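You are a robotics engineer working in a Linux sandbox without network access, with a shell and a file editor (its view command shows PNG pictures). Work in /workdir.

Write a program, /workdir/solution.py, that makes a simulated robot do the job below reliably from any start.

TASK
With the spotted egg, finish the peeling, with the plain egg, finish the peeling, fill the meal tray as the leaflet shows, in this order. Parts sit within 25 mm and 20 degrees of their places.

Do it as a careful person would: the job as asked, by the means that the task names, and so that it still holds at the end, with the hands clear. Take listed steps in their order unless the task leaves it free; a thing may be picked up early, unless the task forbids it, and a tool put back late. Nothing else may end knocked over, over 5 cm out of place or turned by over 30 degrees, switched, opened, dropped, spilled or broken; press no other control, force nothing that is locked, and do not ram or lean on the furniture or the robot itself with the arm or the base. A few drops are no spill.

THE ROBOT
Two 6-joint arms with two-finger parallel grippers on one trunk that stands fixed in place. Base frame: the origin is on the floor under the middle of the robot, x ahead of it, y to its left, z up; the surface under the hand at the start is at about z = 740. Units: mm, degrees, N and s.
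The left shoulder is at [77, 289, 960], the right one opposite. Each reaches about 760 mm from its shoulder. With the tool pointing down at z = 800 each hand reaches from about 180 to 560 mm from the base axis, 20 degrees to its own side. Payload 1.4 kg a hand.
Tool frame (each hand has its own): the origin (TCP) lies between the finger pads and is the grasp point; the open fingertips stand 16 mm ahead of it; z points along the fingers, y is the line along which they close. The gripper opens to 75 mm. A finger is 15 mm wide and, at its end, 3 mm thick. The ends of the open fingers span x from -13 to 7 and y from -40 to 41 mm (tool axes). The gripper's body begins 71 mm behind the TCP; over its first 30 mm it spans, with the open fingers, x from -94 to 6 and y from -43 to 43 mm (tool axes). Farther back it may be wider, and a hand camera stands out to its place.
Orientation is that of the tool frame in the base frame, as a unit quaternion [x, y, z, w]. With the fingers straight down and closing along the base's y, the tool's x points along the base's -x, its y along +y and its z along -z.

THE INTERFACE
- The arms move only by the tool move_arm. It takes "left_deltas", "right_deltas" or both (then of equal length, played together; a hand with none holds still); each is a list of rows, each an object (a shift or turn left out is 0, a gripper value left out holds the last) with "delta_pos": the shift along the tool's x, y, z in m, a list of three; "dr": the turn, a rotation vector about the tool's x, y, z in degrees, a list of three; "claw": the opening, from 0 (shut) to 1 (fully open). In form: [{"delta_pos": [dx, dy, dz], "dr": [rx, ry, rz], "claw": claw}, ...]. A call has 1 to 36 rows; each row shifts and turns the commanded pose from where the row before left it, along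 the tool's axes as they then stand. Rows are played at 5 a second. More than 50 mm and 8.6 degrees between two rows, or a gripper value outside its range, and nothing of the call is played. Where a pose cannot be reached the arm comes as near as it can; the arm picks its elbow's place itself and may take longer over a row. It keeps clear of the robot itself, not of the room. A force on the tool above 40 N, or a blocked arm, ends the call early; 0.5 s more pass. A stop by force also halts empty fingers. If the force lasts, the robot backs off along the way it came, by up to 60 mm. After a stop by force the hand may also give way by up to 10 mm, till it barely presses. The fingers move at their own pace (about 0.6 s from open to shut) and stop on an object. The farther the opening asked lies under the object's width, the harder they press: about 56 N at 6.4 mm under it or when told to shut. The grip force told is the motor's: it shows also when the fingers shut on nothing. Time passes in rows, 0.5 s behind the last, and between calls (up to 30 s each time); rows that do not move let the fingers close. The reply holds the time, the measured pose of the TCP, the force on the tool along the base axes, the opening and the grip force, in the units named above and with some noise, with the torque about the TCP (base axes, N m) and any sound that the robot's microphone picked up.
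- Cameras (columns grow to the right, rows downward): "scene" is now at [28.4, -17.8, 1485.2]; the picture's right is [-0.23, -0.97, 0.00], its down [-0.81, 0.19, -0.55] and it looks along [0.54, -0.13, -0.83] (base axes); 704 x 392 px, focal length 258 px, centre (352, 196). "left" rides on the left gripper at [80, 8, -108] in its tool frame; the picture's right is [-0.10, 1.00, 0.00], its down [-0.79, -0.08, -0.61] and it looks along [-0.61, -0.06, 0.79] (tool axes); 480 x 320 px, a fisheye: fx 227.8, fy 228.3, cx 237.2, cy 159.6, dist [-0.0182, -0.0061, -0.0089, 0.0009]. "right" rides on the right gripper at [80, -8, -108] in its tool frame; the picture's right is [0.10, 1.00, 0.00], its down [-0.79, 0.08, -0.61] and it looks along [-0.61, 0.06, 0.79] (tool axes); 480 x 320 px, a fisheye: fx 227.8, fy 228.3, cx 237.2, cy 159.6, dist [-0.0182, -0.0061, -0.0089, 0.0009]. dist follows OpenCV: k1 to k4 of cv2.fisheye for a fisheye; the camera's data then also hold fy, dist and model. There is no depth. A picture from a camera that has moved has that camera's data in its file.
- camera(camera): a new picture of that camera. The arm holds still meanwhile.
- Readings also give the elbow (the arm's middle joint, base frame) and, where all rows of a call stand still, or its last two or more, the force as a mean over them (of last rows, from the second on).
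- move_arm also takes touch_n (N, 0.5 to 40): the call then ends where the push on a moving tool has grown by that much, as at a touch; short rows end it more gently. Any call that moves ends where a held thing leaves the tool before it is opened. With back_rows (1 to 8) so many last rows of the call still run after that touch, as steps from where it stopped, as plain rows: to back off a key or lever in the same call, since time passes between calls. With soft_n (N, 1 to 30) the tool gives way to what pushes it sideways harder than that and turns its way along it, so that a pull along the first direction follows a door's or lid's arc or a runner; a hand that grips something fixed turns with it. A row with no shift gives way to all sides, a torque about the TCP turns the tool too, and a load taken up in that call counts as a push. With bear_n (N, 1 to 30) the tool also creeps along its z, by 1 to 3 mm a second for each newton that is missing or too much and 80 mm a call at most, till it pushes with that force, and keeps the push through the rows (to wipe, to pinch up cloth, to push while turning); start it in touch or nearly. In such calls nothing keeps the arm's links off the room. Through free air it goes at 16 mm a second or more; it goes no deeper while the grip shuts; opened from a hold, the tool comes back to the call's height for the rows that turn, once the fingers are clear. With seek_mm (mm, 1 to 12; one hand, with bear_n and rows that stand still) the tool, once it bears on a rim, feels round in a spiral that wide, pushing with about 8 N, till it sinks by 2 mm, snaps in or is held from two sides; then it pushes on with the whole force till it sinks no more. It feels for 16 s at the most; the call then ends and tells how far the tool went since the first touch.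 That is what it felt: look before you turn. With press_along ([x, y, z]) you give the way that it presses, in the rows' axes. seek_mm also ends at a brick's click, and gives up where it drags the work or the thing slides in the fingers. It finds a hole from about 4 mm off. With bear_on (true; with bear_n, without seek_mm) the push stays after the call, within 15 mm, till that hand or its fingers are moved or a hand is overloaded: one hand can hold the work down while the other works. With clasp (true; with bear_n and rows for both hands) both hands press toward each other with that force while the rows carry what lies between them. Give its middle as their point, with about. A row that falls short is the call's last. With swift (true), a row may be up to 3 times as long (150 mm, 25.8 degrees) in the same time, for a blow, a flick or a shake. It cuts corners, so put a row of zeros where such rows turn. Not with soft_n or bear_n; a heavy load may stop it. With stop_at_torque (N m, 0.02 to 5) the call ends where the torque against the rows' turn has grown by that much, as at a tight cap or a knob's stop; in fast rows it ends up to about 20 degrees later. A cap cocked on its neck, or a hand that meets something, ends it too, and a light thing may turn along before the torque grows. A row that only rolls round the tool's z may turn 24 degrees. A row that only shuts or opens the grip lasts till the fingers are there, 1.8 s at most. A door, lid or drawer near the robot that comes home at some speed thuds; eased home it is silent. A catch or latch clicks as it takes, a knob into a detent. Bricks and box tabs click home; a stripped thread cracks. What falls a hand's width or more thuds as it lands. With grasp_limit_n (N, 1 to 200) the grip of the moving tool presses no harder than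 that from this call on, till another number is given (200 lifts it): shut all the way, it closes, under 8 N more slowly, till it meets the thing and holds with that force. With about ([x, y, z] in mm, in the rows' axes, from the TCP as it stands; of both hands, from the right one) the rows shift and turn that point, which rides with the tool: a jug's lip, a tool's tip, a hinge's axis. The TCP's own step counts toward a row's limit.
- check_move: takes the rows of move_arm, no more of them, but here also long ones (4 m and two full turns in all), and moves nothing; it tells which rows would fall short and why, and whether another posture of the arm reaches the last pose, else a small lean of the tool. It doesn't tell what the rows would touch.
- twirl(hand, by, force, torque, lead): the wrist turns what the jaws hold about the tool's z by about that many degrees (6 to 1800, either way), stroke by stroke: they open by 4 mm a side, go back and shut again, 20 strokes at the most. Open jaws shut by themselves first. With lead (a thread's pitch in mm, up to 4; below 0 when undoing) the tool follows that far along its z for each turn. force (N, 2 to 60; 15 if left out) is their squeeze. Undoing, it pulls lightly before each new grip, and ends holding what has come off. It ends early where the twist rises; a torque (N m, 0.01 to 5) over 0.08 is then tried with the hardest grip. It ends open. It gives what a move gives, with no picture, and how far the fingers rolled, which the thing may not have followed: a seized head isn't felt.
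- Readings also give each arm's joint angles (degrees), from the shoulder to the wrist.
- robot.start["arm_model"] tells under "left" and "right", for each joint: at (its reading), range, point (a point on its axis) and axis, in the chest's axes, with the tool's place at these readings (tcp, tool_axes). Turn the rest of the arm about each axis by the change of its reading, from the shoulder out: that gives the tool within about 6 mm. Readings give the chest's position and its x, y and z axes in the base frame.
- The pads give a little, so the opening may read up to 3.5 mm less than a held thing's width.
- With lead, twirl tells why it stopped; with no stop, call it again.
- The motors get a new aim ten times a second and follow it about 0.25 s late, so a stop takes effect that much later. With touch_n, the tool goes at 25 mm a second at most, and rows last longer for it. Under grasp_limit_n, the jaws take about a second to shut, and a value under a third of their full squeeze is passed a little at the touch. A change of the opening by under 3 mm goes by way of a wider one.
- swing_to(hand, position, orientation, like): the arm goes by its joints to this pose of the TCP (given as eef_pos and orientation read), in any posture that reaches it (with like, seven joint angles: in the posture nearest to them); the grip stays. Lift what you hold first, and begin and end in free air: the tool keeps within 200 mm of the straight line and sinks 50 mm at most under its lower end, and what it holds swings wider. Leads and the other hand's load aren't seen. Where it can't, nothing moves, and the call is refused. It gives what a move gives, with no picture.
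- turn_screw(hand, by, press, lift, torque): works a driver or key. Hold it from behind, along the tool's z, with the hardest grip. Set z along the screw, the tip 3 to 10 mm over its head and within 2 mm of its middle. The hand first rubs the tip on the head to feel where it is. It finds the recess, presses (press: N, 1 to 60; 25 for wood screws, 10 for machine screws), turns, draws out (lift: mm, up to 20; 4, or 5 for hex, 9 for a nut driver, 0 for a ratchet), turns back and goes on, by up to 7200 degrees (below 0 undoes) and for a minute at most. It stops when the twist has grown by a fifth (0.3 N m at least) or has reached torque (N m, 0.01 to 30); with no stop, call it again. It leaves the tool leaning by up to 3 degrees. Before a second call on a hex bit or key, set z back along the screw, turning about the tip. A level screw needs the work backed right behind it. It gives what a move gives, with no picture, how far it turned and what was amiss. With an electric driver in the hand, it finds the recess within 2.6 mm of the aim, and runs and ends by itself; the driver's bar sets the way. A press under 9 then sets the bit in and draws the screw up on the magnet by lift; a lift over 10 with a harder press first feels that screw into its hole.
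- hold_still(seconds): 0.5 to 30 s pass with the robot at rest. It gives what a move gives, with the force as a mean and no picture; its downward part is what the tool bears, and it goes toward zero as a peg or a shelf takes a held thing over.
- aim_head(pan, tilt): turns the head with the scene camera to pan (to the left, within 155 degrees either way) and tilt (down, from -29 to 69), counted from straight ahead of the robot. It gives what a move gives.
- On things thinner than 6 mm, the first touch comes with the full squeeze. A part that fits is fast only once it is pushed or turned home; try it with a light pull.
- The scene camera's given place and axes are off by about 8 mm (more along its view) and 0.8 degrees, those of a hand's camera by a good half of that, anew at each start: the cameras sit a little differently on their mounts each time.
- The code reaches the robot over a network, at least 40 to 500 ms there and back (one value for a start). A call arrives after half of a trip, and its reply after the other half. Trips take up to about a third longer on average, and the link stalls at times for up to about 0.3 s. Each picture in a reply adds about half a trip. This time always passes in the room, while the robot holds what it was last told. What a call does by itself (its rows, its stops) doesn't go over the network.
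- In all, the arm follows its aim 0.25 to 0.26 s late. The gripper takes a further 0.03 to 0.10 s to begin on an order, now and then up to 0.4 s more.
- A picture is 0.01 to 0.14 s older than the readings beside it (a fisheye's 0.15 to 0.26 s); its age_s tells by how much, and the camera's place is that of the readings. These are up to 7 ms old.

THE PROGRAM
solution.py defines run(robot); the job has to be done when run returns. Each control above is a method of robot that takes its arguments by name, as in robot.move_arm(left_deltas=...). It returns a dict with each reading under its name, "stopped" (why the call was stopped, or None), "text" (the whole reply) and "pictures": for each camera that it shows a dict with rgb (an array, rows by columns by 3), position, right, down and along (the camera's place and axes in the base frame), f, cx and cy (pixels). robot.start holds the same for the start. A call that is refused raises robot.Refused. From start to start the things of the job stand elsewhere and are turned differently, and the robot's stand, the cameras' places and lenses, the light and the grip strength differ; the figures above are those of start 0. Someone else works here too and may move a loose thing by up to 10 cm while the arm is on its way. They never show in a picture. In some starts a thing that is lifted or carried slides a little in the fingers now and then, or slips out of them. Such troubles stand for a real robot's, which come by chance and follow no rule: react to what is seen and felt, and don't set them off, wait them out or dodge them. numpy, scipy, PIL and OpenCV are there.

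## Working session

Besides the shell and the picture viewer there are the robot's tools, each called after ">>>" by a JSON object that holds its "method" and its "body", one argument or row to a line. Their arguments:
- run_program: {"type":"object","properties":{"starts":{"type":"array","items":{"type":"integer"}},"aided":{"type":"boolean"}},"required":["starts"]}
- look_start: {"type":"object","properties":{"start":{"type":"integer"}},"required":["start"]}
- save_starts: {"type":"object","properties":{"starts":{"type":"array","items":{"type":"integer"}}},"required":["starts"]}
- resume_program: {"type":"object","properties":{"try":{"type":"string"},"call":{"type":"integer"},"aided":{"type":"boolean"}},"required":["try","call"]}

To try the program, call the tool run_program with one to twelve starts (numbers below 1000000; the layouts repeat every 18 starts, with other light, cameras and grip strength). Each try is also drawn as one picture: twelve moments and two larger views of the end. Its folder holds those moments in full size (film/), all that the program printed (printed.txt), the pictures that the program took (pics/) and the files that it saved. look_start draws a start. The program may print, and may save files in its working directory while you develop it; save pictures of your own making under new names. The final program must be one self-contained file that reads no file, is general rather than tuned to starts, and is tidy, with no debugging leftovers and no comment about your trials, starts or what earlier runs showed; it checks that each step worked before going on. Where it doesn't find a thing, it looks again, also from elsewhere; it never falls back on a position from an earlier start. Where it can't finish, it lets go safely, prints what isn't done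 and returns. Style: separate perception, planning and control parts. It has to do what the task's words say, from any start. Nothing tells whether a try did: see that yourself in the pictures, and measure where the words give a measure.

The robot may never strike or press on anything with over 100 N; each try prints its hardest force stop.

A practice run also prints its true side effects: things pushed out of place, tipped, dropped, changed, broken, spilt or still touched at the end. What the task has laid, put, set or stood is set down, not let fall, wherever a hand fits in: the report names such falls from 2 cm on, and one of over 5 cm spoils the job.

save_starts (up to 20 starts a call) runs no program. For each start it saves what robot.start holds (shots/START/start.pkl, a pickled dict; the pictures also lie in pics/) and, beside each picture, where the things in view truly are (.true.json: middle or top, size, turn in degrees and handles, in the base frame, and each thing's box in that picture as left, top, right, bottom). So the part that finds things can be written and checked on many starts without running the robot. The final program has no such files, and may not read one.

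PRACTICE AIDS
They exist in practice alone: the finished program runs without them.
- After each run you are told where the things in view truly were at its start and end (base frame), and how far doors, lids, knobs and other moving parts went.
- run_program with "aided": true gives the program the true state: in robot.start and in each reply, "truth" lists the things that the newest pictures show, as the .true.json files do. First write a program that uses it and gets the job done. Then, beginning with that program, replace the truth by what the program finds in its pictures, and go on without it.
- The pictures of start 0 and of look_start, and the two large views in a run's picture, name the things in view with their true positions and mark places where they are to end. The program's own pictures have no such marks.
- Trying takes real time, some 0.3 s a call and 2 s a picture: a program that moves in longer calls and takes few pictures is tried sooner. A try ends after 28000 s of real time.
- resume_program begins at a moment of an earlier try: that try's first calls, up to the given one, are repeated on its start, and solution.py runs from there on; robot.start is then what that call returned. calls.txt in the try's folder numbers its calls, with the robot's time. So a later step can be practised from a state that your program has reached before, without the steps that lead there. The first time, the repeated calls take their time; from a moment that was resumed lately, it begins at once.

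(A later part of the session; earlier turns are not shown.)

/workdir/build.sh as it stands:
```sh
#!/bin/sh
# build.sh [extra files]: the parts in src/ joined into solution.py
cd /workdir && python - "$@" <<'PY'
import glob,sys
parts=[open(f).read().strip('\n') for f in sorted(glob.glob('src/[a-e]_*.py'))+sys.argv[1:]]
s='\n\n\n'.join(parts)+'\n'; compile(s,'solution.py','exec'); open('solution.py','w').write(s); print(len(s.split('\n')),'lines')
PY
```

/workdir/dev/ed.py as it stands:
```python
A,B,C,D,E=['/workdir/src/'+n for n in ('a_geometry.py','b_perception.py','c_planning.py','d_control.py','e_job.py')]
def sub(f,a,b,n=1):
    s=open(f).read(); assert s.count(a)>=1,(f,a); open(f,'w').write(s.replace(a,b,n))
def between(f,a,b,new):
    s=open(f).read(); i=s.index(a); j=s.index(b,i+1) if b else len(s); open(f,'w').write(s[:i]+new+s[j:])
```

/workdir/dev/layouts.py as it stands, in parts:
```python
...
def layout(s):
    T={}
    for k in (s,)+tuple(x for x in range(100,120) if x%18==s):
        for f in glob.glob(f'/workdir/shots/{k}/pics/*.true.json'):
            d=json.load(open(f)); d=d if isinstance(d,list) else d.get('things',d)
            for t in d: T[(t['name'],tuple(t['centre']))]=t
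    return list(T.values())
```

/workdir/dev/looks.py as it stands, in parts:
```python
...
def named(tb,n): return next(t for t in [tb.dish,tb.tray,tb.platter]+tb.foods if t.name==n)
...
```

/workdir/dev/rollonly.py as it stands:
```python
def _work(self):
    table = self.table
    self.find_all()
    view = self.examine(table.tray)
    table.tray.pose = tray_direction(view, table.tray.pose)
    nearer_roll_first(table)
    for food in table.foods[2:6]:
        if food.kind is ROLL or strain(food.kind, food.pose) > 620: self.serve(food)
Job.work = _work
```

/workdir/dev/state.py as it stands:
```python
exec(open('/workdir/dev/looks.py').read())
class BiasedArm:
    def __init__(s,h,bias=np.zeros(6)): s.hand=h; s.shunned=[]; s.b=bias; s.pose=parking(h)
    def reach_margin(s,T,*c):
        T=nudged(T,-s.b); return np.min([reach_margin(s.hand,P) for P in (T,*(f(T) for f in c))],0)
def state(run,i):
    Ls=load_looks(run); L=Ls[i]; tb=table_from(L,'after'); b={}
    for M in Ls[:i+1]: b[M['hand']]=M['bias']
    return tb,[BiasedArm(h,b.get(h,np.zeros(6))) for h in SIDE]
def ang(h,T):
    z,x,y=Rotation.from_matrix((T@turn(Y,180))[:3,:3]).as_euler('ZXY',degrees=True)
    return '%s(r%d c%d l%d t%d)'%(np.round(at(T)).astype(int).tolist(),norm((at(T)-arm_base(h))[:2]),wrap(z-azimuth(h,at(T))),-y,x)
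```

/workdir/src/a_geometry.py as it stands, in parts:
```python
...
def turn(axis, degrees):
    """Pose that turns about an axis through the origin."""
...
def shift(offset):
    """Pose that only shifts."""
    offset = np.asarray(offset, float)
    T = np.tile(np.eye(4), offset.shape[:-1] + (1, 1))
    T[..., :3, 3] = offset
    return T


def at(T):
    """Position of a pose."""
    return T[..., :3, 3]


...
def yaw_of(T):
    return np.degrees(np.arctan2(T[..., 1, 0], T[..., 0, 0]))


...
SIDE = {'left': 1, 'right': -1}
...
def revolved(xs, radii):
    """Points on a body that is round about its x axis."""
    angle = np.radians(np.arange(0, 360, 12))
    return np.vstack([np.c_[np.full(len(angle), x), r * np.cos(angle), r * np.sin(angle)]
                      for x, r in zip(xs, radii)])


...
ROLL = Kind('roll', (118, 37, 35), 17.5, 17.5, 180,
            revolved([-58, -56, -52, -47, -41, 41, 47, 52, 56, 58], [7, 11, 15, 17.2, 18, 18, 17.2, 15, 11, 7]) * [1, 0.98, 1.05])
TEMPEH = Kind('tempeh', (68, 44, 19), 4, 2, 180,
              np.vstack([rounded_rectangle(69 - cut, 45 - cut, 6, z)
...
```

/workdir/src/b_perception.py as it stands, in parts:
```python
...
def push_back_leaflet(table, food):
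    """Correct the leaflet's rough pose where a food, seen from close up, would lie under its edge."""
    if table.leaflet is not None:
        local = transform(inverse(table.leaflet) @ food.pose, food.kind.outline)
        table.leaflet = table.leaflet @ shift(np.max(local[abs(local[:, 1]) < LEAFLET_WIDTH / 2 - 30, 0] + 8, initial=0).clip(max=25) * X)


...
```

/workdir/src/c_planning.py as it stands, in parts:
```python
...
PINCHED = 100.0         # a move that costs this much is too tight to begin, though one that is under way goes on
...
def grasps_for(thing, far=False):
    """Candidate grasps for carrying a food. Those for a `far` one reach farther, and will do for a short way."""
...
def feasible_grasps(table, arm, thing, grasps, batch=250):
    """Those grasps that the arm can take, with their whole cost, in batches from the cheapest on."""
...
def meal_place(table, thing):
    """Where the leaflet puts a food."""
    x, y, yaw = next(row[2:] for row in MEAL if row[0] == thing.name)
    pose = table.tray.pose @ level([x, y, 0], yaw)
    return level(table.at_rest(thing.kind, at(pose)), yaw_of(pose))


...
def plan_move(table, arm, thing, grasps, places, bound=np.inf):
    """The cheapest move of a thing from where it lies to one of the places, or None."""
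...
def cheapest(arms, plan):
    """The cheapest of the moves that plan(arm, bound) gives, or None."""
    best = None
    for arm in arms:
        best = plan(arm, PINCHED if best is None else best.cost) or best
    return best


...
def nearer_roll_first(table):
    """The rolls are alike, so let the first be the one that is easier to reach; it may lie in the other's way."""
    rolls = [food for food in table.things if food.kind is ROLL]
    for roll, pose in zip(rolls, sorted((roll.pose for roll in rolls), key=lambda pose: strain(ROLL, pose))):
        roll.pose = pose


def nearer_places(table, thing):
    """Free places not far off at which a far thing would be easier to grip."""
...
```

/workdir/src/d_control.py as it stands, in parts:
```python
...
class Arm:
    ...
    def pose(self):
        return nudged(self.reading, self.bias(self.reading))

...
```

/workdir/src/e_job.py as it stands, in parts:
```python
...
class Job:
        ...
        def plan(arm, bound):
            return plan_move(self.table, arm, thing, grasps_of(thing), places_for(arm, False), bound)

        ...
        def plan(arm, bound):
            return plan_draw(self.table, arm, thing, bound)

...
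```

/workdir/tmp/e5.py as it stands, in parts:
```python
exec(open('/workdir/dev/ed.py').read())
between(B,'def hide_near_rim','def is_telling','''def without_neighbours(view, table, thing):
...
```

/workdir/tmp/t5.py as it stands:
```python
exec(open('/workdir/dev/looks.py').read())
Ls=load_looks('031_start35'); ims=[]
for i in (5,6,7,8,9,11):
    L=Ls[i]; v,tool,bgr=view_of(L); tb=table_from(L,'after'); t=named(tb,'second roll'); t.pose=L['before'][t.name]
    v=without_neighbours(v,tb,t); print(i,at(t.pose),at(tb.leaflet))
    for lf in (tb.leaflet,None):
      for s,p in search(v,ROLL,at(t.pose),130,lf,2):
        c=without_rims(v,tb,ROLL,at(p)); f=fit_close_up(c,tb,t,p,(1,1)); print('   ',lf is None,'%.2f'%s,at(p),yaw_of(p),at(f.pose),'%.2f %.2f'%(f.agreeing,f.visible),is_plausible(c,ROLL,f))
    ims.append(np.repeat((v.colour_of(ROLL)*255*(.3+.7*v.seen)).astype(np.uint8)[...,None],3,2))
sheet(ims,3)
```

```bash
cd /workdir && sed -n 400,760p src/b_perception.py; cat dev/looks.py
```

```text
def egg_matches(view, poses, offsets):
    """How well an egg's brown and white match the picture, for each pose and each offset in pixels.
    Brown counts most, since loose shell and steel look like the white."""
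    evidence = np.stack([2 * view.orange - 1, 1.4 * view.pale - 1 + 0.3 * view.orange]) * view.seen
    margin = 1 + np.abs(offsets).max()
    evidence = np.pad(evidence, ((0, 0), (2 * margin,) * 2, (2 * margin,) * 2)).astype(np.float32)
    _, height, width = evidence.shape
    pixels, facing = egg_pixels(view, poses)
    pixels = (np.round(pixels).astype(int) + 2 * margin).clip(margin, [width - margin, height - margin])
    cells = (EGG_BARE * height + pixels[..., 1]) * width + pixels[..., 0]
    weights = (facing * EGG_AREAS).astype(np.float32)
    return np.stack([dot(evidence.take(cells + down * width + right), weights) for right, down in offsets], -1)


def fit_egg(view, egg, position, height_doubt):
    """Fit of an egg that lies near a position. The nearer that is to its last pose,
    the more it is held to its last attitude."""
    expected = egg.pose
    trust = ramp(norm(position - at(expected)), 45, 15)
    yaw, roll = combinations(yaw_of(expected) + np.arange(-180, 180, 15), np.arange(0, 360, 20))
    poses = shift(position) @ turn(Z, yaw) @ turn(X, roll)
    pixel_size = norm(position - at(view.pose)) / view.focal[0]
    offsets = np.round(np.stack(combinations(*[np.arange(-12, 12.1, 3)] * 2), -1) / pixel_size).astype(int)
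    matches = egg_matches(view, poses, offsets)

    def likely(poses):
        alike = np.sum(poses[..., :3, :3] * expected[:3, :3], -2)
        return (0.01 + trust * 0.1) * alike[..., 0] + (0.01 + trust * 0.03) * alike[..., 2]

    scores, fits = matches.max(1) + likely(poses), []
    for _ in range(2):
        best = scores.argmax()
        middle = view.on_plane(view.project(position) + offsets[matches[best].argmax()], position[2])
        frame = level(middle, yaw[best])
        fit = fit_outline(view.moved(inverse(frame)), EGG, turn(X, roll[best]), (5, 5, height_doubt, 12, 5, 12), (5, 3, 2), egg.scale)
        fits.append(replace(fit, pose=frame @ fit.pose))
        scores[(abs(wrap(yaw - yaw[best])) < 25) & (abs(wrap(roll - roll[best])) < 45)] = -9
    return max(fits, key=lambda fit: egg_match(view, fit.pose) + 0.2 * fit.agreeing + likely(fit.pose))


def egg_match(view, pose):
    return egg_matches(view, pose, [(0, 0)])[0]


def spottiness(view, pose):
    """Share of an egg's brown that is dark spots; NaN if too little of it shows."""
    size = int(4.5 * view.focal[0] / norm(at(pose) - at(view.pose))) * 2 + 1
    disc = cv2.getStructuringElement(cv2.MORPH_ELLIPSE, (size, size))
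    dips = np.minimum(np.log(cv2.medianBlur(view.rgb[..., 0].copy(), size + 4) + 6.0) - view.log_red,
                      cv2.morphologyEx(view.log_red, cv2.MORPH_BLACKHAT, disc))
    pixels, facing = egg_pixels(view, pose @ turn(X, np.arange(-6, 7, 3)))
    brown = (facing * sample(view.seen, pixels) > 0.6) & ~EGG_BARE & (sample(view.orange, pixels) > 0.5)
    return np.mean(sample(dips, pixels)[brown] > 0.2) if brown.sum() > 60 else np.nan


def note_litter(view, table):
    """Update the map of loose shell wherever the picture shows the dish's floor."""
    view = copy(view)
    for egg in table.eggs:
        view.hide(transform(egg.pose, 1.12 * EGG.outline))
    points = transform(table.dish.pose, DISH_FLOOR)
    pixels = view.project(points)
    at_rim = view.along_to_plane(unit(points - at(view.pose)), TABLE_Z + DISH.size[2])
    visible = (sample(view.seen, pixels) > 0.99) & (hollow_distance(DISH, transform(inverse(table.dish.pose), at_rim)) < -5)
    shell = (visible * (sample(view.red > -0.25, pixels) > 0.9)).astype(np.uint8)
    table.litter = np.where(visible, cv2.morphologyEx(shell, cv2.MORPH_OPEN, np.ones((3, 3))), table.litter)


def litter_at(table, points, radius):
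    """Area (mm²) of the loose shell within a radius of each point, seen from above."""
    disc = norm(ground_grid(np.zeros(3), radius, FLOOR_CELL)) <= radius
    cells = (transform(inverse(table.dish.pose), points) - DISH_FLOOR[0, 0]) / FLOOR_CELL
    return sample(correlate(table.litter, disc), cells[..., 1::-1]) * FLOOR_CELL ** 2


# ---------------------------------------------------------------- the hand in its own camera

# Corners of an open finger's silhouette near its tip (tool frame): apex, inner edge, outer edge.
FINGER_EDGES = np.array([[10.7, 36.25, 20.0], [-11.0, 37.0, 4.0], [5.0, 46.9, -11.1]])


def mount_error(view, tool):
    """The step (base axes) from the camera's given pose to its true one, judged by where the
    open fingers appear; None if they can't be made out."""
    share = np.linspace(0.33, 1, 12)[:, None]
    lines = [(apex + share * (end - apex), np.tile(unit(end - apex), (12, 1)), apex + share * (other - apex))
             for apex, inner, outer in (transform(tool, FINGER_EDGES * [1, side, 1]) for side in (1, -1))
             for end, other in ((inner, outer), (outer, inner))]
    points, directions, inside = (np.vstack(column) for column in zip(*lines))
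    normals = image_normals(view, points, directions, inside)[1]
    darkness = -np.log(view.brightness + 10)
    shifts = np.stack(combinations(*[np.arange(-15, 15.1, 1.5)] * 2, np.arange(-24, 24.1, 4)), -1)
    shifts = shifts @ view.pose[:3, :3].T
    pixels = view.project(points - shifts[:, None])
    contrast = sample(darkness, pixels - 1.5 * normals) - sample(darkness, pixels + 2 * normals)
    step = np.r_[shifts[contrast.clip(-0.3, 0.3).sum(1).argmax()], 0, 0, 0]

    def finger_pixels(trial):
        return view.project(transform(view.pose @ inverse(nudged(view.pose, trial)), points))

    for reach in (2.5, 1.5):
        edges, found = find_steps(-view.brightness, np.ones_like(darkness), finger_pixels(step), normals, reach, 4)
        fit = least_squares(lambda trial: np.r_[dot(finger_pixels(trial) - edges, normals)[found], trial[3:] / 0.4],
                            step, loss='cauchy', f_scale=0.5)
        step = fit.x
    return step if np.sum(abs(fit.fun[:-3]) < 0.6) > 0.7 * len(points) else None


def hide_hand(view, tool, opening):
    """Mark what the hand's own fingers and body cover."""
    finger = np.array([[8, -0.8, 17], [8, 3, 17], [-8, -0.5, 12], [-70, 0, -36], [8, 0, -60], [8, 30, -52],
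                       [8, 33, -62]]) + opening / 2 * Y
    for side in (1, -1):
        view.hide(transform(tool, finger * [1, side, 1]))
    view.hide(transform(tool, np.stack(combinations([-94, 9], [-46, 46], [-110, -57]), -1)))


# ---------------------------------------------------------------- keeping track of the table

def share_in_view(view, table, thing):
    view = without_rims(view, table, thing.kind, at(thing.pose))
    return sample(view.seen, view.project(silhouette(view, outline_of(view, thing.kind, thing.pose))[0])).mean()


def is_plausible(view, kind, fit, trust=0.0):
    """Whether a fit has the kind's outline and colour. With `trust`, from 0 to 1, less of the outline will do."""
    body = outline_of(view, kind, fit.pose)
    middle = (body.min(0) + body.max(0)) / 2
    shrunk = middle + (body - middle) * (0.93 if kind in HOLLOWS else 0.6)
    pixels = view.project(silhouette(view, shrunk)[0])
    seen = sample(view.seen, pixels)
    coloured = dot(sample(view.colour_of(kind), pixels), seen) > 0.5 * seen.sum()
    return (coloured and fit.visible > 0.3 and fit.agreeing > (0.5 if kind is EGG else 0.62) - 0.19 * trust
            and (kind is not EGG or egg_match(view, fit.pose) > 0.08))


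def turned_like(pose, kind, earlier):
    """Of a level pose and the same turned half round, the one nearer to an earlier pose."""
    flip = earlier is not None and kind.period > 0 and dot(pose[:3, 0], earlier[:3, 0]) < 0
    return pose @ turn(Z, 180) if flip else pose


def fit_close_up(view, table, thing, guess, doubt):
    """Fit of a thing in a hand's picture, from a guess; `doubt` is that of the view's height and tilt."""
    kind = thing.kind
    if kind is EGG:
        return fit_egg(view, thing, table.at_rest(kind, at(guess)), doubt[0] + 1)
    guess = level(table.at_rest(kind, at(guess)), yaw_of(turned_like(guess, kind, thing.pose)))
    tilt = doubt[1] if kind in HOLLOWS else 0.1
    spread = (15, 15, doubt[0], tilt, tilt, 8 if kind.period else 0.1)
    if kind is TRAY:
        return fit_tray(view, guess, spread)
    return fit_outline(view, kind, guess, spread, VESSEL_REACHES if kind in HOLLOWS else FOOD_REACHES)


def find_close_up(view, table, thing, doubt, reach):
    """Fit of a thing where it last was or, failing that, within reach of there; None if there is none."""
    kind = thing.kind

    def fits_from(guesses, doubt):
        for guess in guesses:
            clear = without_rims(view, table, kind, at(guess))
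            fit = fit_close_up(clear, table, thing, guess, doubt)
            taken = any(other is not thing and other.pose is not None and kind not in HOLLOWS
                        and other.distance(at(fit.pose)[None])[0] < 0 for other in table.foods)
            trust = ramp(norm(at(fit.pose) - at(thing.pose)), 25, 12) * (kind not in HOLLOWS)
            if is_plausible(clear, kind, fit, trust) and not taken:
                yield fit

    def quality(fit):
        turned = abs(wrap(yaw_of(fit.pose) - yaw_of(thing.pose), kind.period or 1))
        strayed = norm(at(fit.pose) - at(thing.pose))
        return fit.agreeing + 0.5 * fit.visible - 0.15 * ramp(turned, 15, 80) - 0.15 * ramp(strayed, 15, 100)

    fits = list(fits_from([thing.pose], doubt))
    if not (fits and fits[0].agreeing > (0.7 if kind is EGG else 0.8)):
        guesses = [pose for _, pose in search(view, kind, at(thing.pose), reach, table.leaflet, 1 if kind in HOLLOWS else 3)]
        if kind in HOLLOWS:
            guesses += [thing.pose] + [shift(at(pose)) @ attitude(thing.pose) for pose in guesses]
            doubt = np.multiply(doubt, 2)
        fits += fits_from(guesses, doubt)
    return max(fits, key=quality, default=None)


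def levelling_step(table, thing, pose, tool):
    """The rise and the tilt of the tool that would show a thing, seen at `pose`, level and at rest."""
    position = table.at_rest(thing.kind, at(pose))
    level_pose = level(position, yaw_of(pose)) if thing.kind in HOLLOWS else shift(position) @ attitude(pose)
    return step_between(tool, level_pose @ inverse(pose) @ tool) * [0, 0, 1, 1, 1, 0]


def note_pose(table, thing, pose):
    """Note where a thing has been seen to rest; what lies in a vessel goes along with it."""
    before, inside, position = thing.pose, table.contents(thing), table.at_rest(thing.kind, at(pose))
    thing.pose = shift(position) @ attitude(pose) if thing.kind is EGG else level(position, yaw_of(pose))
    for food in inside:
        food.pose = thing.pose @ inverse(before) @ food.pose


def steadied(view, egg, fit):
    """The pose of an egg's fit; if the egg lies as before, with its attitude averaged over the views of it."""
    unmoved = norm(at(fit.pose) - at(egg.pose)) < 14 and angle_between(fit.pose, egg.pose) < 35
    weight = (fit.visible * unit(at(view.pose) - at(fit.pose))[2]) ** 2
    egg.certainty = weight + unmoved * min(egg.certainty, 1.0)
    return nudged(fit.pose, (1 - weight / egg.certainty) * step_between(attitude(fit.pose), attitude(egg.pose)))


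def push_back_leaflet(table, food):
    """Correct the leaflet's rough pose where a food, seen from close up, would lie under its edge."""
    if table.leaflet is not None:
        local = transform(inverse(table.leaflet) @ food.pose, food.kind.outline)
        table.leaflet = table.leaflet @ shift(np.max(local[abs(local[:, 1]) < LEAFLET_WIDTH / 2 - 30, 0] + 8, initial=0).clip(max=25) * X)


def fit_held(view, thing, tool):
    """Pose of a thing between the fingers, where it may have slid or swung; None if it can't be made out."""
    view = view.moved(inverse(tool))
    swing = 12 if thing.kind.period else 3
    fit = fit_outline(view, thing.kind, inverse(tool) @ thing.pose, (1.0, 0.7, 4, 3, swing, 4), FOOD_REACHES, thing.scale)
    return tool @ fit.pose if is_plausible(view, thing.kind, fit) else None


def hide_food(view, food):
    size = 2 * food.kind.half
    body = food.kind.outline if food.kind is not TUB else np.vstack(
        [rounded_rectangle(*size[:2], food.kind.corner, z) for z in (-size[2] / 2, size[2] / 2)])
    view.hide(transform(food.pose, body))


def gap_to(thing, position):
    """How far a position lies beside a thing, seen from above."""
    local = transform(inverse(levelled(thing.pose)), position[None])[0] * [1, 1, 0]
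    return prism_distance(local, (*thing.kind.half[:2], 500), thing.kind.corner)


def without_neighbours(view, table, thing):
    """The view with the other foods round a thing marked as hidden."""
    view = copy(view)
    for other in table.foods:
        if other is not thing and other.pose is not None and norm(at(other.pose) - at(thing.pose)) < 2 * SEARCH_REACH:
            hide_food(view, other)
    return view


def without_rims(view, table, kind, position):
    """The view with what the tray and the platter cover before a food that lies in or behind them marked as hidden."""
    view = copy(view)
    for vessel in (table.tray, table.platter):
        if kind in HOLLOWS or vessel.pose is None or gap_to(vessel, position) > 70:
            continue
        columns, rows = np.meshgrid(*(np.arange(0, n, 2) for n in view.seen.shape[::-1]))
        rim = view.on_plane(np.stack([columns, rows], -1), TABLE_Z + vessel.kind.size[2])
        before = dot(rim - position, unit((at(view.pose) - position) * [1, 1, 0])) > 12
        covered = before & (norm(rim - position) < 100)
        local = transform(inverse(vessel.pose), rim[covered])
        if vessel.covers(position):
            covered[covered] = hollow_distance(vessel.kind, local) > -1
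        else:
            covered[covered] = prism_distance(local, vessel.kind.half, vessel.kind.corner) < 1
        view.seen = view.seen & (cv2.resize(covered.astype(np.uint8), view.seen.shape[::-1]) == 0)
    return view


def is_telling(thing, fit, tool):
    """Whether a fit that wasn't asked for is better than what is known: a vessel's must be
    sure, and a distant food's only tells that it has moved."""
    if thing.kind in HOLLOWS:
        return fit.agreeing > 0.78 and fit.visible > 0.35
    return gap_to(thing, at(tool)) < 80 or norm(at(fit.pose) - at(thing.pose)) > 18


def inspect(view, table, tool, doubt, wanted=(), held=None):
    """Update the things near the hand from a picture of its camera, searching widely for the wanted ones.
    Returns the things shown and the error found in the tool's height and tilt."""
    def near(things, limit):
        close = [thing for thing in things if thing.pose is not None and thing is not held
                 and (thing in wanted or gap_to(thing, at(tool)) < limit)]
        return sorted(close, key=lambda thing: (thing not in wanted, gap_to(thing, at(tool))))

    shown, corrected, gauge = [], tool, None
    for thing in near(table.vessels, 110) + near(table.foods, 140):
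        alone = without_neighbours(view, table, thing)
        if thing not in wanted and share_in_view(alone, table, thing) < (0.35 if thing.kind in HOLLOWS else 0.62):
            continue
        gauged = gauge is not None and gap_to(gauge, at(thing.pose)) < 45
        fit = find_close_up(alone, table, thing, (0.3, 0.3) if gauged else doubt, SEARCH_REACH if thing in wanted else 40)
        if fit is None or thing not in wanted and not is_telling(thing, fit, tool):
            continue
        if gauge is None or thing in wanted[:1] and not gauged:
            change = nudged(corrected, levelling_step(table, thing, fit.pose, corrected)) @ inverse(corrected)
            view, fit.pose, corrected, gauge = view.moved(change), change @ fit.pose, change @ corrected, thing
        note_pose(table, thing, steadied(view, thing, fit) if thing.kind is EGG else fit.pose)
        if thing.kind not in HOLLOWS:
            push_back_leaflet(table, thing)
        shown.append(thing)
    if all(egg in shown for egg in table.eggs):
        tell_eggs_apart(view, table)
    if table.dish in shown:
        note_litter(view, table)
    return shown, step_between(tool, corrected)


def tell_eggs_apart(view, table):
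    """Give the eggs, both in view, each other's pose if the plain one has the more spots."""
    spotted, plain = table.eggs
    if spottiness(view, plain.pose) > spottiness(view, spotted.pose) + 0.025:
        spotted.pose, plain.pose = plain.pose, spotted.pose


def colour_misfit(view, kind, pose):
    """How far the colour at a pose lies from that of the kind, for the kinds that are all orange."""
    typical = {EGG: -0.48, TEMPEH: -0.63, TANGERINE: -0.9}
    pixels = view.project(transform(pose, 0.5 * kind.outline))
    return abs(np.median(sample(view.blue, pixels)) - typical[kind]) if kind in typical else 0.0


def find_alike(view, table, things, ruled_out):
    """Rough poses for things of one colour anywhere on the table, as far as they can be seen."""
    middle, reach = WORK_AREA.mean(0), np.ptp(WORK_AREA, axis=0) / 2
    places, costs = [], {}
    for kind in dict.fromkeys(thing.kind for thing in things):
        for score, pose in search(view, kind, np.r_[middle, TABLE_Z + kind.half[2]], reach, table.leaflet, len(things) + 2):
            position = view.on_plane(view.project(at(pose)), table.at_rest(kind, at(pose))[2])
            fit = fit_outline(view, kind, shift(position) @ attitude(pose), (8, 8, 0.1, 0.1, 0.1, 8), (4, 2.5, 2))
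            if score + fit.agreeing < 0.9 or any(norm(position - other) < 36 for other in ruled_out):
                continue
            place = next((k for k, other in enumerate(places) if norm(other - position) < 36), len(places))
            if place == len(places):
                places.append(position)
            costs[kind, place] = (colour_misfit(view, kind, fit.pose) - score - 0.5 * fit.agreeing, fit.pose)
    matrix = np.full((len(things), len(places) + len(things)), 0.5)
    for row, thing in enumerate(things):
        expected = table.dish.pose if thing.pose is None and thing.kind is EGG else thing.pose
        for place, position in enumerate(places):
            strayed = 0.5 if expected is None else ramp(norm((position - at(expected))[:2]), 0, 200)
            matrix[row, place] = costs.get((thing.kind, place), [9])[0] + 0.8 * strayed
    return {things[row]: costs[things[row].kind, place][1]
            for row, place in zip(*linear_sum_assignment(matrix)) if place < len(places)}


def survey(view, table, wanted, ruled_out=()):
    """Find the wanted things in a wide view of the table, though not at the positions ruled out,
    and return those that it shows. A pose known from close up is kept unless the thing has clearly moved."""
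    if table.leaflet is None:
        table.leaflet = find_leaflet(view)
    shown = []
    for group in ([table.dish], [table.tray], [table.platter], *([food for food in table.foods if food.kind in kinds]
                  for kinds in ((ROLL,), (TUB,), (EGG, TEMPEH, TANGERINE)))):
        poses = find_alike(view, table, group, ruled_out) if set(group) & set(wanted) else {}
        for thing in (thing for thing in poses if thing in wanted):
            shown.append(thing)
            pose = tray_direction(view, poses[thing]) if thing.pose is None and thing.kind is TRAY else poses[thing]
            if thing.pose is None or norm((at(pose) - at(thing.pose))[:2]) > 35:
                note_pose(table, thing, turned_like(pose, thing.kind, thing.pose))
    return shown
exec(open('/workdir/dev/off.py').read())
def load_looks(run): 
    import io
    return pickle.load(open(f'/workdir/runs/{run}/looks.pkl','rb'))
def view_of(L,after=True):
    bgr=cv2.imdecode(L['jpg'],1); pic=dict(L['picture'],rgb=bgr[...,::-1].copy())
    tool1=nudged(L['reading'],L['bias']); tool0=nudged(L['reading'],L['bias0'])
    tool=tool1 if after else tool0
    v=View(pic,camera_pose(pic),L['tint']); v.pose=tool@inverse(tool1)@L['cam']; hide_hand(v,tool,L['opening'])
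    return v,tool,bgr
def table_from(L,key='before'):
    tb=Table(); tb.leaflet=L['leaflet']
    for t in [tb.dish,tb.tray,tb.platter]+tb.foods: t.pose=L[key].get(t.name)
    return tb
def named(tb,n): return next(t for t in [tb.dish,tb.tray,tb.platter]+tb.foods if t.name==n)
def overlay(L,crop=None,k=1,label='',tb=None,shown=None,v=None):
    v0,tool,bgr=view_of(L); v=v or v0; tb=tb or table_from(L,'after'); shown=L['shown'] if shown is None else shown
    im=cv2.resize(bgr,None,fx=k,fy=k,interpolation=cv2.INTER_CUBIC)
    for t in tb.things:
        if gap_to(t,at(tool))<200:
            col=(0,255,255) if t.name in shown else (255,255,0) if t.name==L['held'] else (0,0,255)
            draw(im,v,t.kind,t.pose,col,k)
            if t.kind is EGG:
                P,N=on_egg(np.array([0,0,0,0.]),np.array([10,45,80,110.])); P=transform(t.pose,P); N=transform(attitude(t.pose),N)
                for q,n,p in zip(v.project(P),N,P):
                    if dot(n,at(v.pose)-p)>0: cv2.circle(im,tuple(np.round((q+.5)*k-.5).astype(int)),2,(255,0,0),-1)
    if crop is not None:
        c=v.project(at(named(tb,crop[0]).pose)); h=crop[1]
        im=cv2.copyMakeBorder(im,*[int(400*k)]*4,0); x,y=((c.clip(-100,600)+400)*k).astype(int); h=int(h*k); im=im[y-h:y+h,x-h:x+h].copy()
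    cv2.putText(im,label,(3,14),0,.5,(255,255,255),1); return im
if __name__=='__main__' and len(sys.argv)>3 and sys.argv[0].endswith('looks.py'):
    Ls=load_looks(sys.argv[1]); cols=int(sys.argv[2]); k=float(sys.argv[3]); crop=None if sys.argv[4]=='-' else (sys.argv[4].split(':')[0],int(sys.argv[4].split(':')[1]))
    sheet([overlay(Ls[int(i)],crop,k,i) for i in sys.argv[5:]],cols)
```

```bash
cd /workdir && python - <<'E'
exec(open('dev/ed.py').read())
sub(A,"""            revolved([-58, -56, -52, -47, -41, 41, 47, 52, 56, 58], [7, 11, 15, 17.2, 18, 18, 17.2, 15, 11, 7]) * [1, 0.98, 1.05])""",
"""            revolved([-58, -56, -52, -47, -41, 41, 47, 52, 56, 58],
                     [7, 11, 15, 17.2, 18, 18, 17.2, 15, 11, 7]) * [1, 0.97, 0.93])""")
E
cat dev/off.py | head -30; ./build.sh dev/trace.py dev/rollonly.py; time python tmp/t7.py; python tmp/t5.py
```

```text
# offline helpers
import pickle,json,glob,sys,time
for _f in sorted(glob.glob('/workdir/src/[a-e]_*.py')): exec(compile(open(_f).read(),_f,'exec'))
np.set_printoptions(precision=1,suppress=True,linewidth=170)
KIND={'spotted egg':EGG,'plain egg':EGG,'steel meal tray':TRAY,'rice cake roll':ROLL,'fried tempeh':TEMPEH,'chilli sauce tub':TUB,'tangerine':TANGERINE,'green peeling dish':DISH,'serving platter':PLATTER}
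def readpose(r,h):
    T=shift(r[h+'_eef_pos']); T[:3,:3]=Rotation.from_quat(r[h+'_orientation']).as_matrix(); return T
def truepose(t): return level(np.array(t['centre'],float),t['yaw'])
def draw(im,view,kind,pose,col=(0,255,255),k=1):
    for q in view.project(silhouette(view,transform(pose,kind.outline),3 if kind.size[0]<150 else 8)[0]):
        cv2.circle(im,tuple(np.round((q+.5)*k-.5).astype(int)),0 if k<2 else 1,col,-1)
def sheet(ims,cols,out='/workdir/tmp/a.png'):
    H=max(i.shape[0] for i in ims);W=max(i.shape[1] for i in ims)
    ims=[cv2.copyMakeBorder(np.ascontiguousarray(i),0,H-i.shape[0],0,W-i.shape[1],0) for i in ims]
    while len(ims)%cols: ims.append(ims[0]*0)
    cv2.imwrite(out,np.vstack([np.hstack(ims[i:i+cols]) for i in range(0,len(ims),cols)]))
2579 lines
0 27 hw norm 17.26 +- 0.14 raw 17.29 hl 0.07 dist 187 dz(gauged) 1.4
10 15 hw norm 17.35 +- 0.14 raw 17.32 hl -0.05 dist 185 dz(gauged) 1.0
20 2 hw norm 17.31 +- 0.12 raw 17.31 hl -0.03 dist 189 dz(gauged) 2.2
30 6 hw norm 17.04 +- 0.29 raw 17.08 hl 0.12 dist 200 dz(gauged) 1.3
40 9 hw norm 17.05 +- 0.29 raw 17.02 hl -0.11 dist 209 dz(gauged) 2.1
50 8 hw norm 16.52 +- 0.13 raw 16.59 hl 0.26 dist 273 dz(gauged) -0.9
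60 2 hw norm 16.65 +- 0.54 raw 16.62 hl -0.08 dist 269 dz(gauged) -0.5
5 [689.9 -45.3 757.5] [732.9   6.4 740. ]
    False 0.83 [712.4 -40.3 757.5] 80.0 [713.  -39.7 756.8] 1.00 1.00 True
    False 0.32 [734.9 -52.8 757.5] 40.0 [737.3 -51.8 757.5] 0.28 1.00 False
    True 0.90 [712.4 -40.3 757.5] 80.0 [713.  -39.7 756.8] 1.00 1.00 True
6 [689.9 -45.3 757.5] [732.9   6.4 740. ]
    False 0.38 [684.9 -22.8 757.5] 89.99999999999999 [678.4 -27.  757.4] 0.68 0.58 True
    False 0.07 [729.9  -7.8 757.5] 160.0 [729.7  -8.9 757.4] 0.22 1.00 False
    True 0.38 [684.9 -22.8 757.5] 89.99999999999999 [678.4 -27.  757.4] 0.68 0.58 True
7 [678.8  -8.7 757.5] [732.9   6.4 740. ]
    False 0.78 [716.3 -41.2 757.5] 89.99999999999999 [719.2 -42.5 757. ] 1.00 1.00 True
    False 0.31 [ 741.3 -103.7  757.5] 140.0 [ 747.4 -107.2  757.6] 0.24 1.00 False
    True 0.91 [718.8 -41.2 757.5] 80.0 [719.5 -42.7 756.9] 1.00 1.00 True
    True 0.08 [741.3 -53.7 757.5] 50.00000000000001 [734.3 -46.7 757.3] 0.35 1.00 False
8 [689.8 -45.4 757.5] [732.9   6.4 740. ]
    False 0.91 [709.8 -35.4 757.5] 80.0 [710.3 -35.7 756.9] 1.00 1.00 True
    False 0.33 [734.8 -32.9 757.5] 119.99999999999999 [733.3 -32.1 757.3] 0.26 1.00 False
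    True 0.89 [709.8 -35.4 757.5] 80.0 [710.3 -35.7 756.9] 1.00 1.00 True
9 [678.8  -8.7 757.5] [732.9   6.4 740. ]
    False 0.75 [713.8 -38.7 757.5] 80.0 [717.1 -39.  756.5] 1.00 1.00 True
    False 0.30 [738.8 -36.2 757.5] 130.0 [742.  -32.8 757.5] 0.29 0.92 False
    True 0.88 [716.3 -38.7 757.5] 89.99999999999999 [717.2 -39.  756.5] 1.00 1.00 True
    True 0.15 [691.3 -41.2 757.5] 119.99999999999999 [697.  -40.4 757.5] 0.45 0.70 False
11 [689.8 -45.3 757.5] [732.9   6.4 740. ]
    False 0.91 [709.8 -35.3 757.5] 80.0 [710.2 -36.  756.9] 1.00 1.00 True
    False 0.32 [734.8 -32.8 757.5] 119.99999999999999 [733.  -32.2 757.3] 0.27 1.00 False
    True 0.89 [709.8 -35.3 757.5] 80.0 [710.2 -36.  756.9] 1.00 1.00 True
real	0m33.087s
user	0m32.870s
sys	0m0.396s
```

```bash
cd /workdir && ls runs/031_start35 runs/031_start35/film; cat runs/031_start35/trace.txt | cut -c1-260 | head -70; cat dev/rollonly.py; cat dev/layouts.py
```

```text
runs/031_start35:
calls.txt
film
film.png
looks.pkl
moves.txt
pics
printed.txt
solution.py
trace.txt

runs/031_start35/film:
00_0s.png
01_24s.png
02_42s.png
03_76s.png
04_111s.png
05_143s.png
06_151s.png
07_202s.png
08_223s.png
09_278s.png
10_353s.png
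11_440s.png
  4 t8 survey cpu3.4 dish(-12,-13,0;-0) tray(-17,-6,0;-1) plat(-18,-1,0;-0) firs(-15,3,-0;-3) seco(-18,-4,-0;-4) tub(-13,-2,0;0) spot(-16,-92,0;46)~-4 plai(-3,71,0;-8)~-4 temp(-18,-2,0;-1) tang(-17,0,0;0) leaflet [732.9   6.4  -0.7]
  4 t8 plan cpu0.0 None
  7 t18 look#0 r[485, -76, 878](r480 c0 l18 t0) bias [ 1.8  1.4 -2.8] by [ 1.8  1.4 -2.8] tray(-0,-3,0;4) cpu0.9
  7 t18 plan cpu1.0 5.9 r[497, -475, 767](r470 c21 l5 t-10) -> r[512, 0, 770](r542 c56 l5 t-17) gap9
 10 t25 look#1 r[498, -464, 830](r467 c19 l7 t-10) bias [ 3.9 -1.  -3.9] by [ 3.5 -0.4 -1.3] plat(-9,5,0;3) firs(3,3,-0;3) cpu0.6
 14 t31 look#2 r[514, -472, 794](r485 c26 l4 t-12) bias [ 3.3 -2.6 -4.3] by [-0.4 -1.6 -0.4] plat(-8,3,0;3) firs(3,0,-0;3) cpu0.3
 18 t38 down r[516, -478, 768](r489 c27 l5 t-9) miss [ 0.9  0.2  1.1  0.1 -0.4  0.2]
 20 t42 grip 15 r[515, -478, 763](r488 c28 l5 t-9) opening 36.6 force 15.6
 24 t51 look#3 r[511, -2, 809](r540 c56 l5 t-17) bias [ 0.6  2.3 -3.4] by [-4.9  0.2 -0.4] tray(10,-3,0;4) held firs(8,-5,-4;3) [ 1.7 -0.2 -0.5 -0.2  1.7  1.6] cpu0.7
 31 t63 let go 42.1
 33 t64 look#4 r[507, -3, 826](r536 c57 l6 t-19) bias [ 1.1  2.5 -3.5] by [ 0.   0.1 -0.1] tray(10,-4,0;4) firs(7,-6,-1;3) cpu0.9
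 33 t64 SERVED first roll [   2.2   -1.5 -178.8]
 33 t64 plan cpu0.3 None
 33 t64 plan cpu5.1 4.4 r[687, -61, 763](r670 c57 l17 t0) -> r[479, -15, 766](r507 c55 l17 t0) gap9
 33 t64 relay cpu6.1 600
 33 t64 plan cpu0.2 None
 33 t64 plan cpu0.0 None
 36 t77 look#5 r[608, -77, 847](r591 c0 l38 t0) bias [ 8.   2.4 -2.4] by [0.8 0.5 0.9] tray(4,-9,0;3) firs(-0,-12,-1;3) MISSING second roll cpu1.7
 36 t77 SETBACK the second roll is not where it was expected
 39 t83 let go 85.0
 39 t83 plan cpu0.0 None
 43 t96 look#6 l[615, -2, 858](r631 c0 l39 t0) bias [ 5.6 -0.   0. ] by [ 5.6 -0.   0. ] seco(-29,32,-0;-4) cpu3.0
 43 t96 plan cpu0.3 None
 43 t96 plan cpu4.8 4.3 l[679, -6, 763](r690 c-75 l11 t0) -> l[474, -1, 767](r511 c-54 l11 t0) gap9
 43 t96 relay cpu5.8 600
 43 t96 plan cpu0.2 None
 43 t96 plan cpu1.6 None
 43 t96 plan cpu0.8 None
 43 t96 DRAWN second roll False [678.8  -8.7 757.5] 78.46055179539707
 43 t96 SETBACK the second roll leaves no way to go on
 46 t113 let go 85.0
 46 t113 plan cpu0.0 None
 49 t116 look#7 l[620, 54, 855](r611 c-22 l45 t1) bias [14.9 -2.5 -4.8] by [ 9.9 -2.5 -4.8] tray(9,2,0;0) firs(8,1,-1;-0) MISSING second roll cpu3.2
 52 t127 survey cpu0.9 seco(-18,-4,-0;-4) leaflet [732.9   6.4  -0.7]
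 52 t127 plan cpu0.0 None
 55 t135 look#8 r[625, -106, 852](r597 c22 l39 t0) bias [ 7.9  1.6 -2.3] by [ 0.4 -0.2 -0.2] tray(2,-7,0;4) MISSING second roll cpu1.6
 58 t144 survey cpu0.9 leaflet [732.9   6.4  -0.7]
 60 t148 survey cpu0.8 leaflet [732.9   6.4  -0.7]
 62 t150 survey cpu0.8 leaflet [732.9   6.4  -0.7]
 63 t154    >> ['left hand out of reach, approached as far as the arm can: row 8 (row 8: joint 4 at its end (1 is at the shoulder); short by 23.0 mm and 3.0 degrees)']
 63 t154 SETBACK the left arm stopped: out of reach
 66 t158 let go 85.0
 66 t158 plan cpu0.3 None
 66 t158 plan cpu5.3 4.4 r[678, -12, 763](r681 c53 l17 t0) -> r[472, -6, 766](r506 c53 l16 t0) gap9
 66 t158 relay cpu6.3 600
 66 t158 plan cpu0.2 None
 66 t158 plan cpu0.0 None
 70 t175 look#9 r[593, -18, 850](r603 c-22 l39 t0) bias [ 7.   3.2 -2.8] by [-1.   0.4  0.2] tray(7,-7,0;3) MISSING second roll cpu1.2
 70 t175 SETBACK the second roll is not where it was expected
 73 t180 let go 85.0
 73 t180 plan cpu0.0 None
 77 t193 look#10 l[595, 82, 866](r577 c-23 l39 t0) bias [12.7 -2.3 -4.7] by [-0.4  0.1  0.1] tray(6,1,0;0) firs(5,-0,-1;-0) MISSING second roll cpu1.7
 80 t202 survey cpu1.0 seco(-18,-4,-0;-4) leaflet [732.9   6.4  -0.7]
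 80 t202 plan cpu0.0 None
 83 t211 look#11 r[626, -107, 852](r597 c22 l39 t0) bias [ 8.   1.6 -2.3] by [ 0.9 -0.3 -0.1] tray(2,-7,0;3) MISSING second roll cpu1.4
 86 t220 survey cpu1.0 leaflet [732.9   6.4  -0.7]
 88 t223 survey cpu1.0 leaflet [732.9   6.4  -0.7]
 90 t226 survey cpu1.0 leaflet [732.9   6.4  -0.7]
 91 t230    >> ['left hand out of reach, approached as far as the arm can: row 8 (row 8: joint 4 at its end (1 is at the shoulder); short by 22.0 mm and 3.0 degrees)']
 91 t230 SETBACK the left arm stopped: out of reach
 94 t234 let go 85.0
 94 t234 plan cpu0.3 None
 94 t234 plan cpu5.4 4.4 r[678, -12, 763](r681 c53 l17 t0) -> r[472, -6, 766](r505 c53 l17 t0) gap9
 94 t234 relay cpu6.5 600
 94 t234 plan cpu0.1 None
 94 t234 plan cpu0.0 None
 97 t245 look#12 l[594, 83, 869](r576 c-23 l39 t0) bias [12.9 -2.6 -4.8] by [ 0.3 -0.3 -0.1] tray(6,1,0;0) firs(6,-1,-1;-0) MISSING second roll cpu1.5
 97 t245 SETBACK the second roll is not where it was expected
100 t251 let go 85.0
100 t251 plan cpu0.0 None
def _work(self):
    table = self.table
    self.find_all()
    view = self.examine(table.tray)
    table.tray.pose = tray_direction(view, table.tray.pose)
    nearer_roll_first(table)
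    for food in table.foods[2:6]:
        if food.kind is ROLL or strain(food.kind, food.pose) > 620: self.serve(food)
Job.work = _work
import json,glob,numpy as np
def layout(s):
    T={}
    for k in (s,)+tuple(x for x in range(100,120) if x%18==s):
        for f in glob.glob(f'/workdir/shots/{k}/pics/*.true.json'):
            d=json.load(open(f)); d=d if isinstance(d,list) else d.get('things',d)
            for t in d: T[(t['name'],tuple(t['centre']))]=t
    return list(T.values())
```

>>> {"method": "look_start", "body": {
  "start": 35
}}

```text
t: 0.0
left_eef_pos: [288.4, 162.0, 1025.8]
left_orientation: [0.004, 1.0, 0.001, -0.008]
left_ft_force: [0.4, -0.5, 0.0]
left_torque: [0.03, 0.01, -0.02]
left_opening: 75.0
left_grasp_force: 0.0
left_joint angles: [26.8, 8.8, 0.0, 84.7, 87.2, 89.7, 26.4]
left_elbow: [114.2, 274.8, 1218.5]
right_eef_pos: [307.8, -122.6, 960.4]
right_orientation: [-0.003, 1.0, -0.004, -0.005]
right_ft_force: [0.1, -0.3, -0.3]
right_torque: [-0.04, -0.01, -0.01]
right_opening: 74.7
right_grasp_force: 0.0
right_joint angles: [31.3, 16.0, 0.0, 90.8, 73.9, 90.0, 31.1]
right_elbow: [135.3, -254.7, 1211.7]
chest position: [-0.1, 0.1, 959.9]
chest axes: [[1.0, -0.0004, 0.0], [0.0004, 1.0, 0.0], [0.0, 0.0, 1.0]]
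head pan, tilt: [-10.2, 57.1]
pictures: runs/032_start35/pics/000_scene.png, runs/032_start35/pics/000_right.png, runs/032_start35/pics/000_left.png
```

View /workdir/runs/032_start35/pics/000_scene.png

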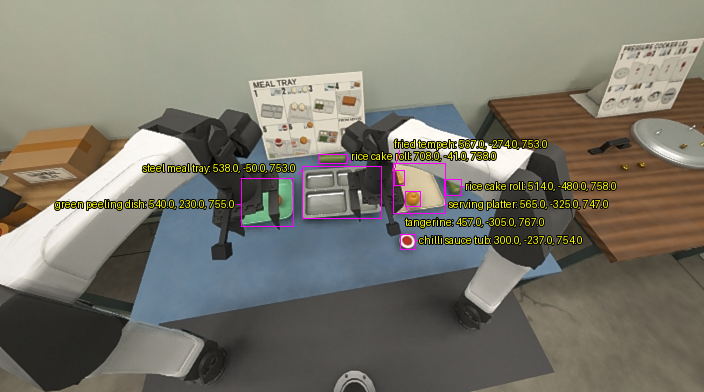

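```bash
cd /workdir && grep -n "0.97, 0.93" src/a_geometry.py; python - <<'E'
exec(open('dev/layouts.py').read())
for t in layout(17): print(t['name'],t['centre'],t['yaw'],t['size'])
E
```

```text
234:                     [7, 11, 15, 17.2, 18, 18, 17.2, 15, 11, 7]) * [1, 0.97, 0.93])
spotted egg [540.0, 270.0, 765.0] -16.0 [57.0, 44.0, 45.0]
plain egg [535.0, 188.0, 765.0] 9.0 [57.0, 44.0, 45.0]
steel meal tray [538.0, -50.0, 753.0] -94.0 [280.0, 216.0, 26.0]
rice cake roll [514.0, -480.0, 758.0] -177.0 [118.0, 37.0, 35.0]
rice cake roll [708.0, -41.0, 758.0] 82.0 [118.0, 37.0, 35.0]
fried tempeh [567.0, -274.0, 753.0] -171.0 [68.0, 44.0, 19.0]
chilli sauce tub [300.0, -237.0, 754.0] -7.0 [48.0, 48.0, 29.0]
tangerine [457.0, -305.0, 767.0] -90.0 [52.0, 52.0, 46.0]
green peeling dish [540.0, 230.0, 755.0] -90.0 [210.0, 180.0, 30.0]
serving platter [565.0, -325.0, 747.0] -90.0 [200.0, 300.0, 14.0]
```

```bash
cd /workdir && cat > tmp/t8.py <<'E'
exec(open('/workdir/dev/plan.py').read()); _t=table_of
exec(open('/workdir/dev/state.py').read())
rng=np.random.default_rng(0)
def trial(s,dx,dy,dyaw,b,leaf=0):
    tb=_t(s); nearer_roll_first(tb); r=named(tb,'second roll'); f=named(tb,'first roll'); f.pose=meal_place(tb,f)
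    for e in tb.eggs: e.pose=meal_place(tb,e)
    r.pose=shift([dx,dy,0])@r.pose@turn(Z,dyaw); tb.leaflet=shift([leaf,0,0])@tb.leaflet; push_back_leaflet(tb,r)
    arms=[BiasedArm(h,b) for h in SIDE]
    n=nearer_places(tb,r); g=grasps_for(r,True); t=time.time()
    m=cheapest(arms,lambda a,bd: plan_move(tb,a,r,g,n,bd))
    feas=[sum((x.cost<PINCHED).sum() for _,x in feasible_grasps(tb,a,r,g)) for a in arms]
    print(s,at(r.pose),'%.0f'%yaw_of(r.pose),'leaf %.0f'%at(tb.leaflet)[0],b[2:5],feas,'cpu%.1f'%(time.time()-t),None if m is None else '%.1f %s %s -> %s'%(m.cost,m.arm.hand,ang(m.arm.hand,m.grasp.tool),ang(m.arm.hand,m.place)))
if __name__=='__main__':
  for dx in (-45,-35,-25,-15,-8,0,8,16,24):
    for b in (np.zeros(6),np.array([0,0,8,1.6,-2.3,0]),np.array([0,0,-3,-1,2.3,0])):
        trial(17,dx,0,0,b)
E
python tmp/t8.py
```

```text
17 [663. -41. 758.] 82 leaf 761 [0. 0. 0.] [np.int64(0), np.int64(0)] cpu3.7 None
17 [663. -41. 758.] 82 leaf 761 [ 8.   1.6 -2.3] [np.int64(0), np.int64(0)] cpu3.4 None
17 [663. -41. 758.] 82 leaf 761 [-3.  -1.   2.3] [np.int64(0), np.int64(0)] cpu3.8 None
17 [673. -41. 758.] 82 leaf 761 [0. 0. 0.] [np.int64(0), np.int64(0)] cpu2.8 None
17 [673. -41. 758.] 82 leaf 761 [ 8.   1.6 -2.3] [np.int64(0), np.int64(0)] cpu2.7 None
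17 [673. -41. 758.] 82 leaf 761 [-3.  -1.   2.3] [np.int64(0), np.int64(0)] cpu2.5 None
17 [683. -41. 758.] 82 leaf 761 [0. 0. 0.] [np.int64(0), np.int64(0)] cpu2.8 None
17 [683. -41. 758.] 82 leaf 761 [ 8.   1.6 -2.3] [np.int64(0), np.int64(0)] cpu2.0 None
17 [683. -41. 758.] 82 leaf 761 [-3.  -1.   2.3] [np.int64(0), np.int64(0)] cpu2.6 None
17 [693. -41. 758.] 82 leaf 761 [0. 0. 0.] [np.int64(0), np.int64(0)] cpu2.0 None
17 [693. -41. 758.] 82 leaf 761 [ 8.   1.6 -2.3] [np.int64(0), np.int64(0)] cpu1.7 None
17 [693. -41. 758.] 82 leaf 761 [-3.  -1.   2.3] [np.int64(0), np.int64(0)] cpu2.7 None
17 [700. -41. 758.] 82 leaf 761 [0. 0. 0.] [np.int64(0), np.int64(17)] cpu2.4 16.6 right [694, -38, 772](r686 c69 l33 t-37) -> [623, -348, 776](r564 c36 l34 t-29)
17 [700. -41. 758.] 82 leaf 761 [ 8.   1.6 -2.3] [np.int64(0), np.int64(6)] cpu2.5 19.0 right [688, -65, 772](r670 c-108 l-1 t37) -> [396, 141, 772](r554 c-101 l-3 t29)
17 [700. -41. 758.] 82 leaf 761 [-3.  -1.   2.3] [np.int64(0), np.int64(26)] cpu2.9 15.7 right [694, -38, 772](r686 c69 l33 t-37) -> [623, -348, 776](r564 c36 l34 t-29)
17 [708. -41. 758.] 82 leaf 761 [0. 0. 0.] [np.int64(0), np.int64(50)] cpu2.5 13.7 right [699, -48, 771](r687 c60 l33 t-36) -> [620, -328, 776](r560 c44 l33 t-29)
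17 [708. -41. 758.] 82 leaf 761 [ 8.   1.6 -2.3] [np.int64(0), np.int64(25)] cpu2.0 14.7 right [698, -60, 771](r681 c61 l33 t-36) -> [611, -336, 776](r552 c45 l33 t-29)
17 [708. -41. 758.] 82 leaf 761 [-3.  -1.   2.3] [np.int64(0), np.int64(71)] cpu2.7 13.3 right [699, -47, 771](r687 c60 l28 t-37) -> [621, -327, 776](r561 c44 l28 t-28)
17 [716. -41. 758.] 82 leaf 769 [0. 0. 0.] [np.int64(0), np.int64(83)] cpu2.0 14.5 right [706, -60, 771](r688 c61 l33 t-36) -> [591, -355, 776](r533 c27 l33 t-29)
17 [716. -41. 758.] 82 leaf 769 [ 8.   1.6 -2.3] [np.int64(0), np.int64(36)] cpu2.0 16.5 right [704, -72, 771](r683 c62 l33 t-36) -> [580, -360, 776](r523 c28 l33 t-29)
17 [716. -41. 758.] 82 leaf 769 [-3.  -1.   2.3] [np.int64(1), np.int64(135)] cpu3.0 13.7 right [707, -48, 771](r694 c60 l33 t-36) -> [602, -351, 776](r544 c27 l33 t-29)
17 [724. -41. 758.] 82 leaf 776 [0. 0. 0.] [np.int64(0), np.int64(88)] cpu2.2 14.9 right [714, -62, 771](r696 c62 l43 t-37) -> [597, -357, 775](r540 c28 l43 t-29)
17 [724. -41. 758.] 82 leaf 776 [ 8.   1.6 -2.3] [np.int64(0), np.int64(38)] cpu1.7 15.2 right [715, -50, 771](r701 c61 l43 t-42) -> [608, -352, 776](r550 c27 l43 t-34)
17 [724. -41. 758.] 82 leaf 776 [-3.  -1.   2.3] [np.int64(0), np.int64(151)] cpu2.5 14.1 right [716, -50, 771](r701 c61 l43 t-37) -> [609, -353, 775](r551 c27 l43 t-29)
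17 [732. -41. 758.] 82 leaf 784 [0. 0. 0.] [np.int64(0), np.int64(140)] cpu2.1 15.2 right [721, -61, 772](r703 c62 l38 t-42) -> [608, -337, 776](r549 c45 l38 t-33)
17 [732. -41. 758.] 82 leaf 784 [ 8.   1.6 -2.3] [np.int64(0), np.int64(74)] cpu1.6 16.0 right [722, -62, 771](r703 c62 l43 t-42) -> [608, -338, 776](r549 c45 l43 t-33)
17 [732. -41. 758.] 82 leaf 784 [-3.  -1.   2.3] [np.int64(0), np.int64(221)] cpu2.2 14.7 right [723, -49, 772](r708 c61 l38 t-42) -> [617, -329, 776](r557 c44 l38 t-33)
```

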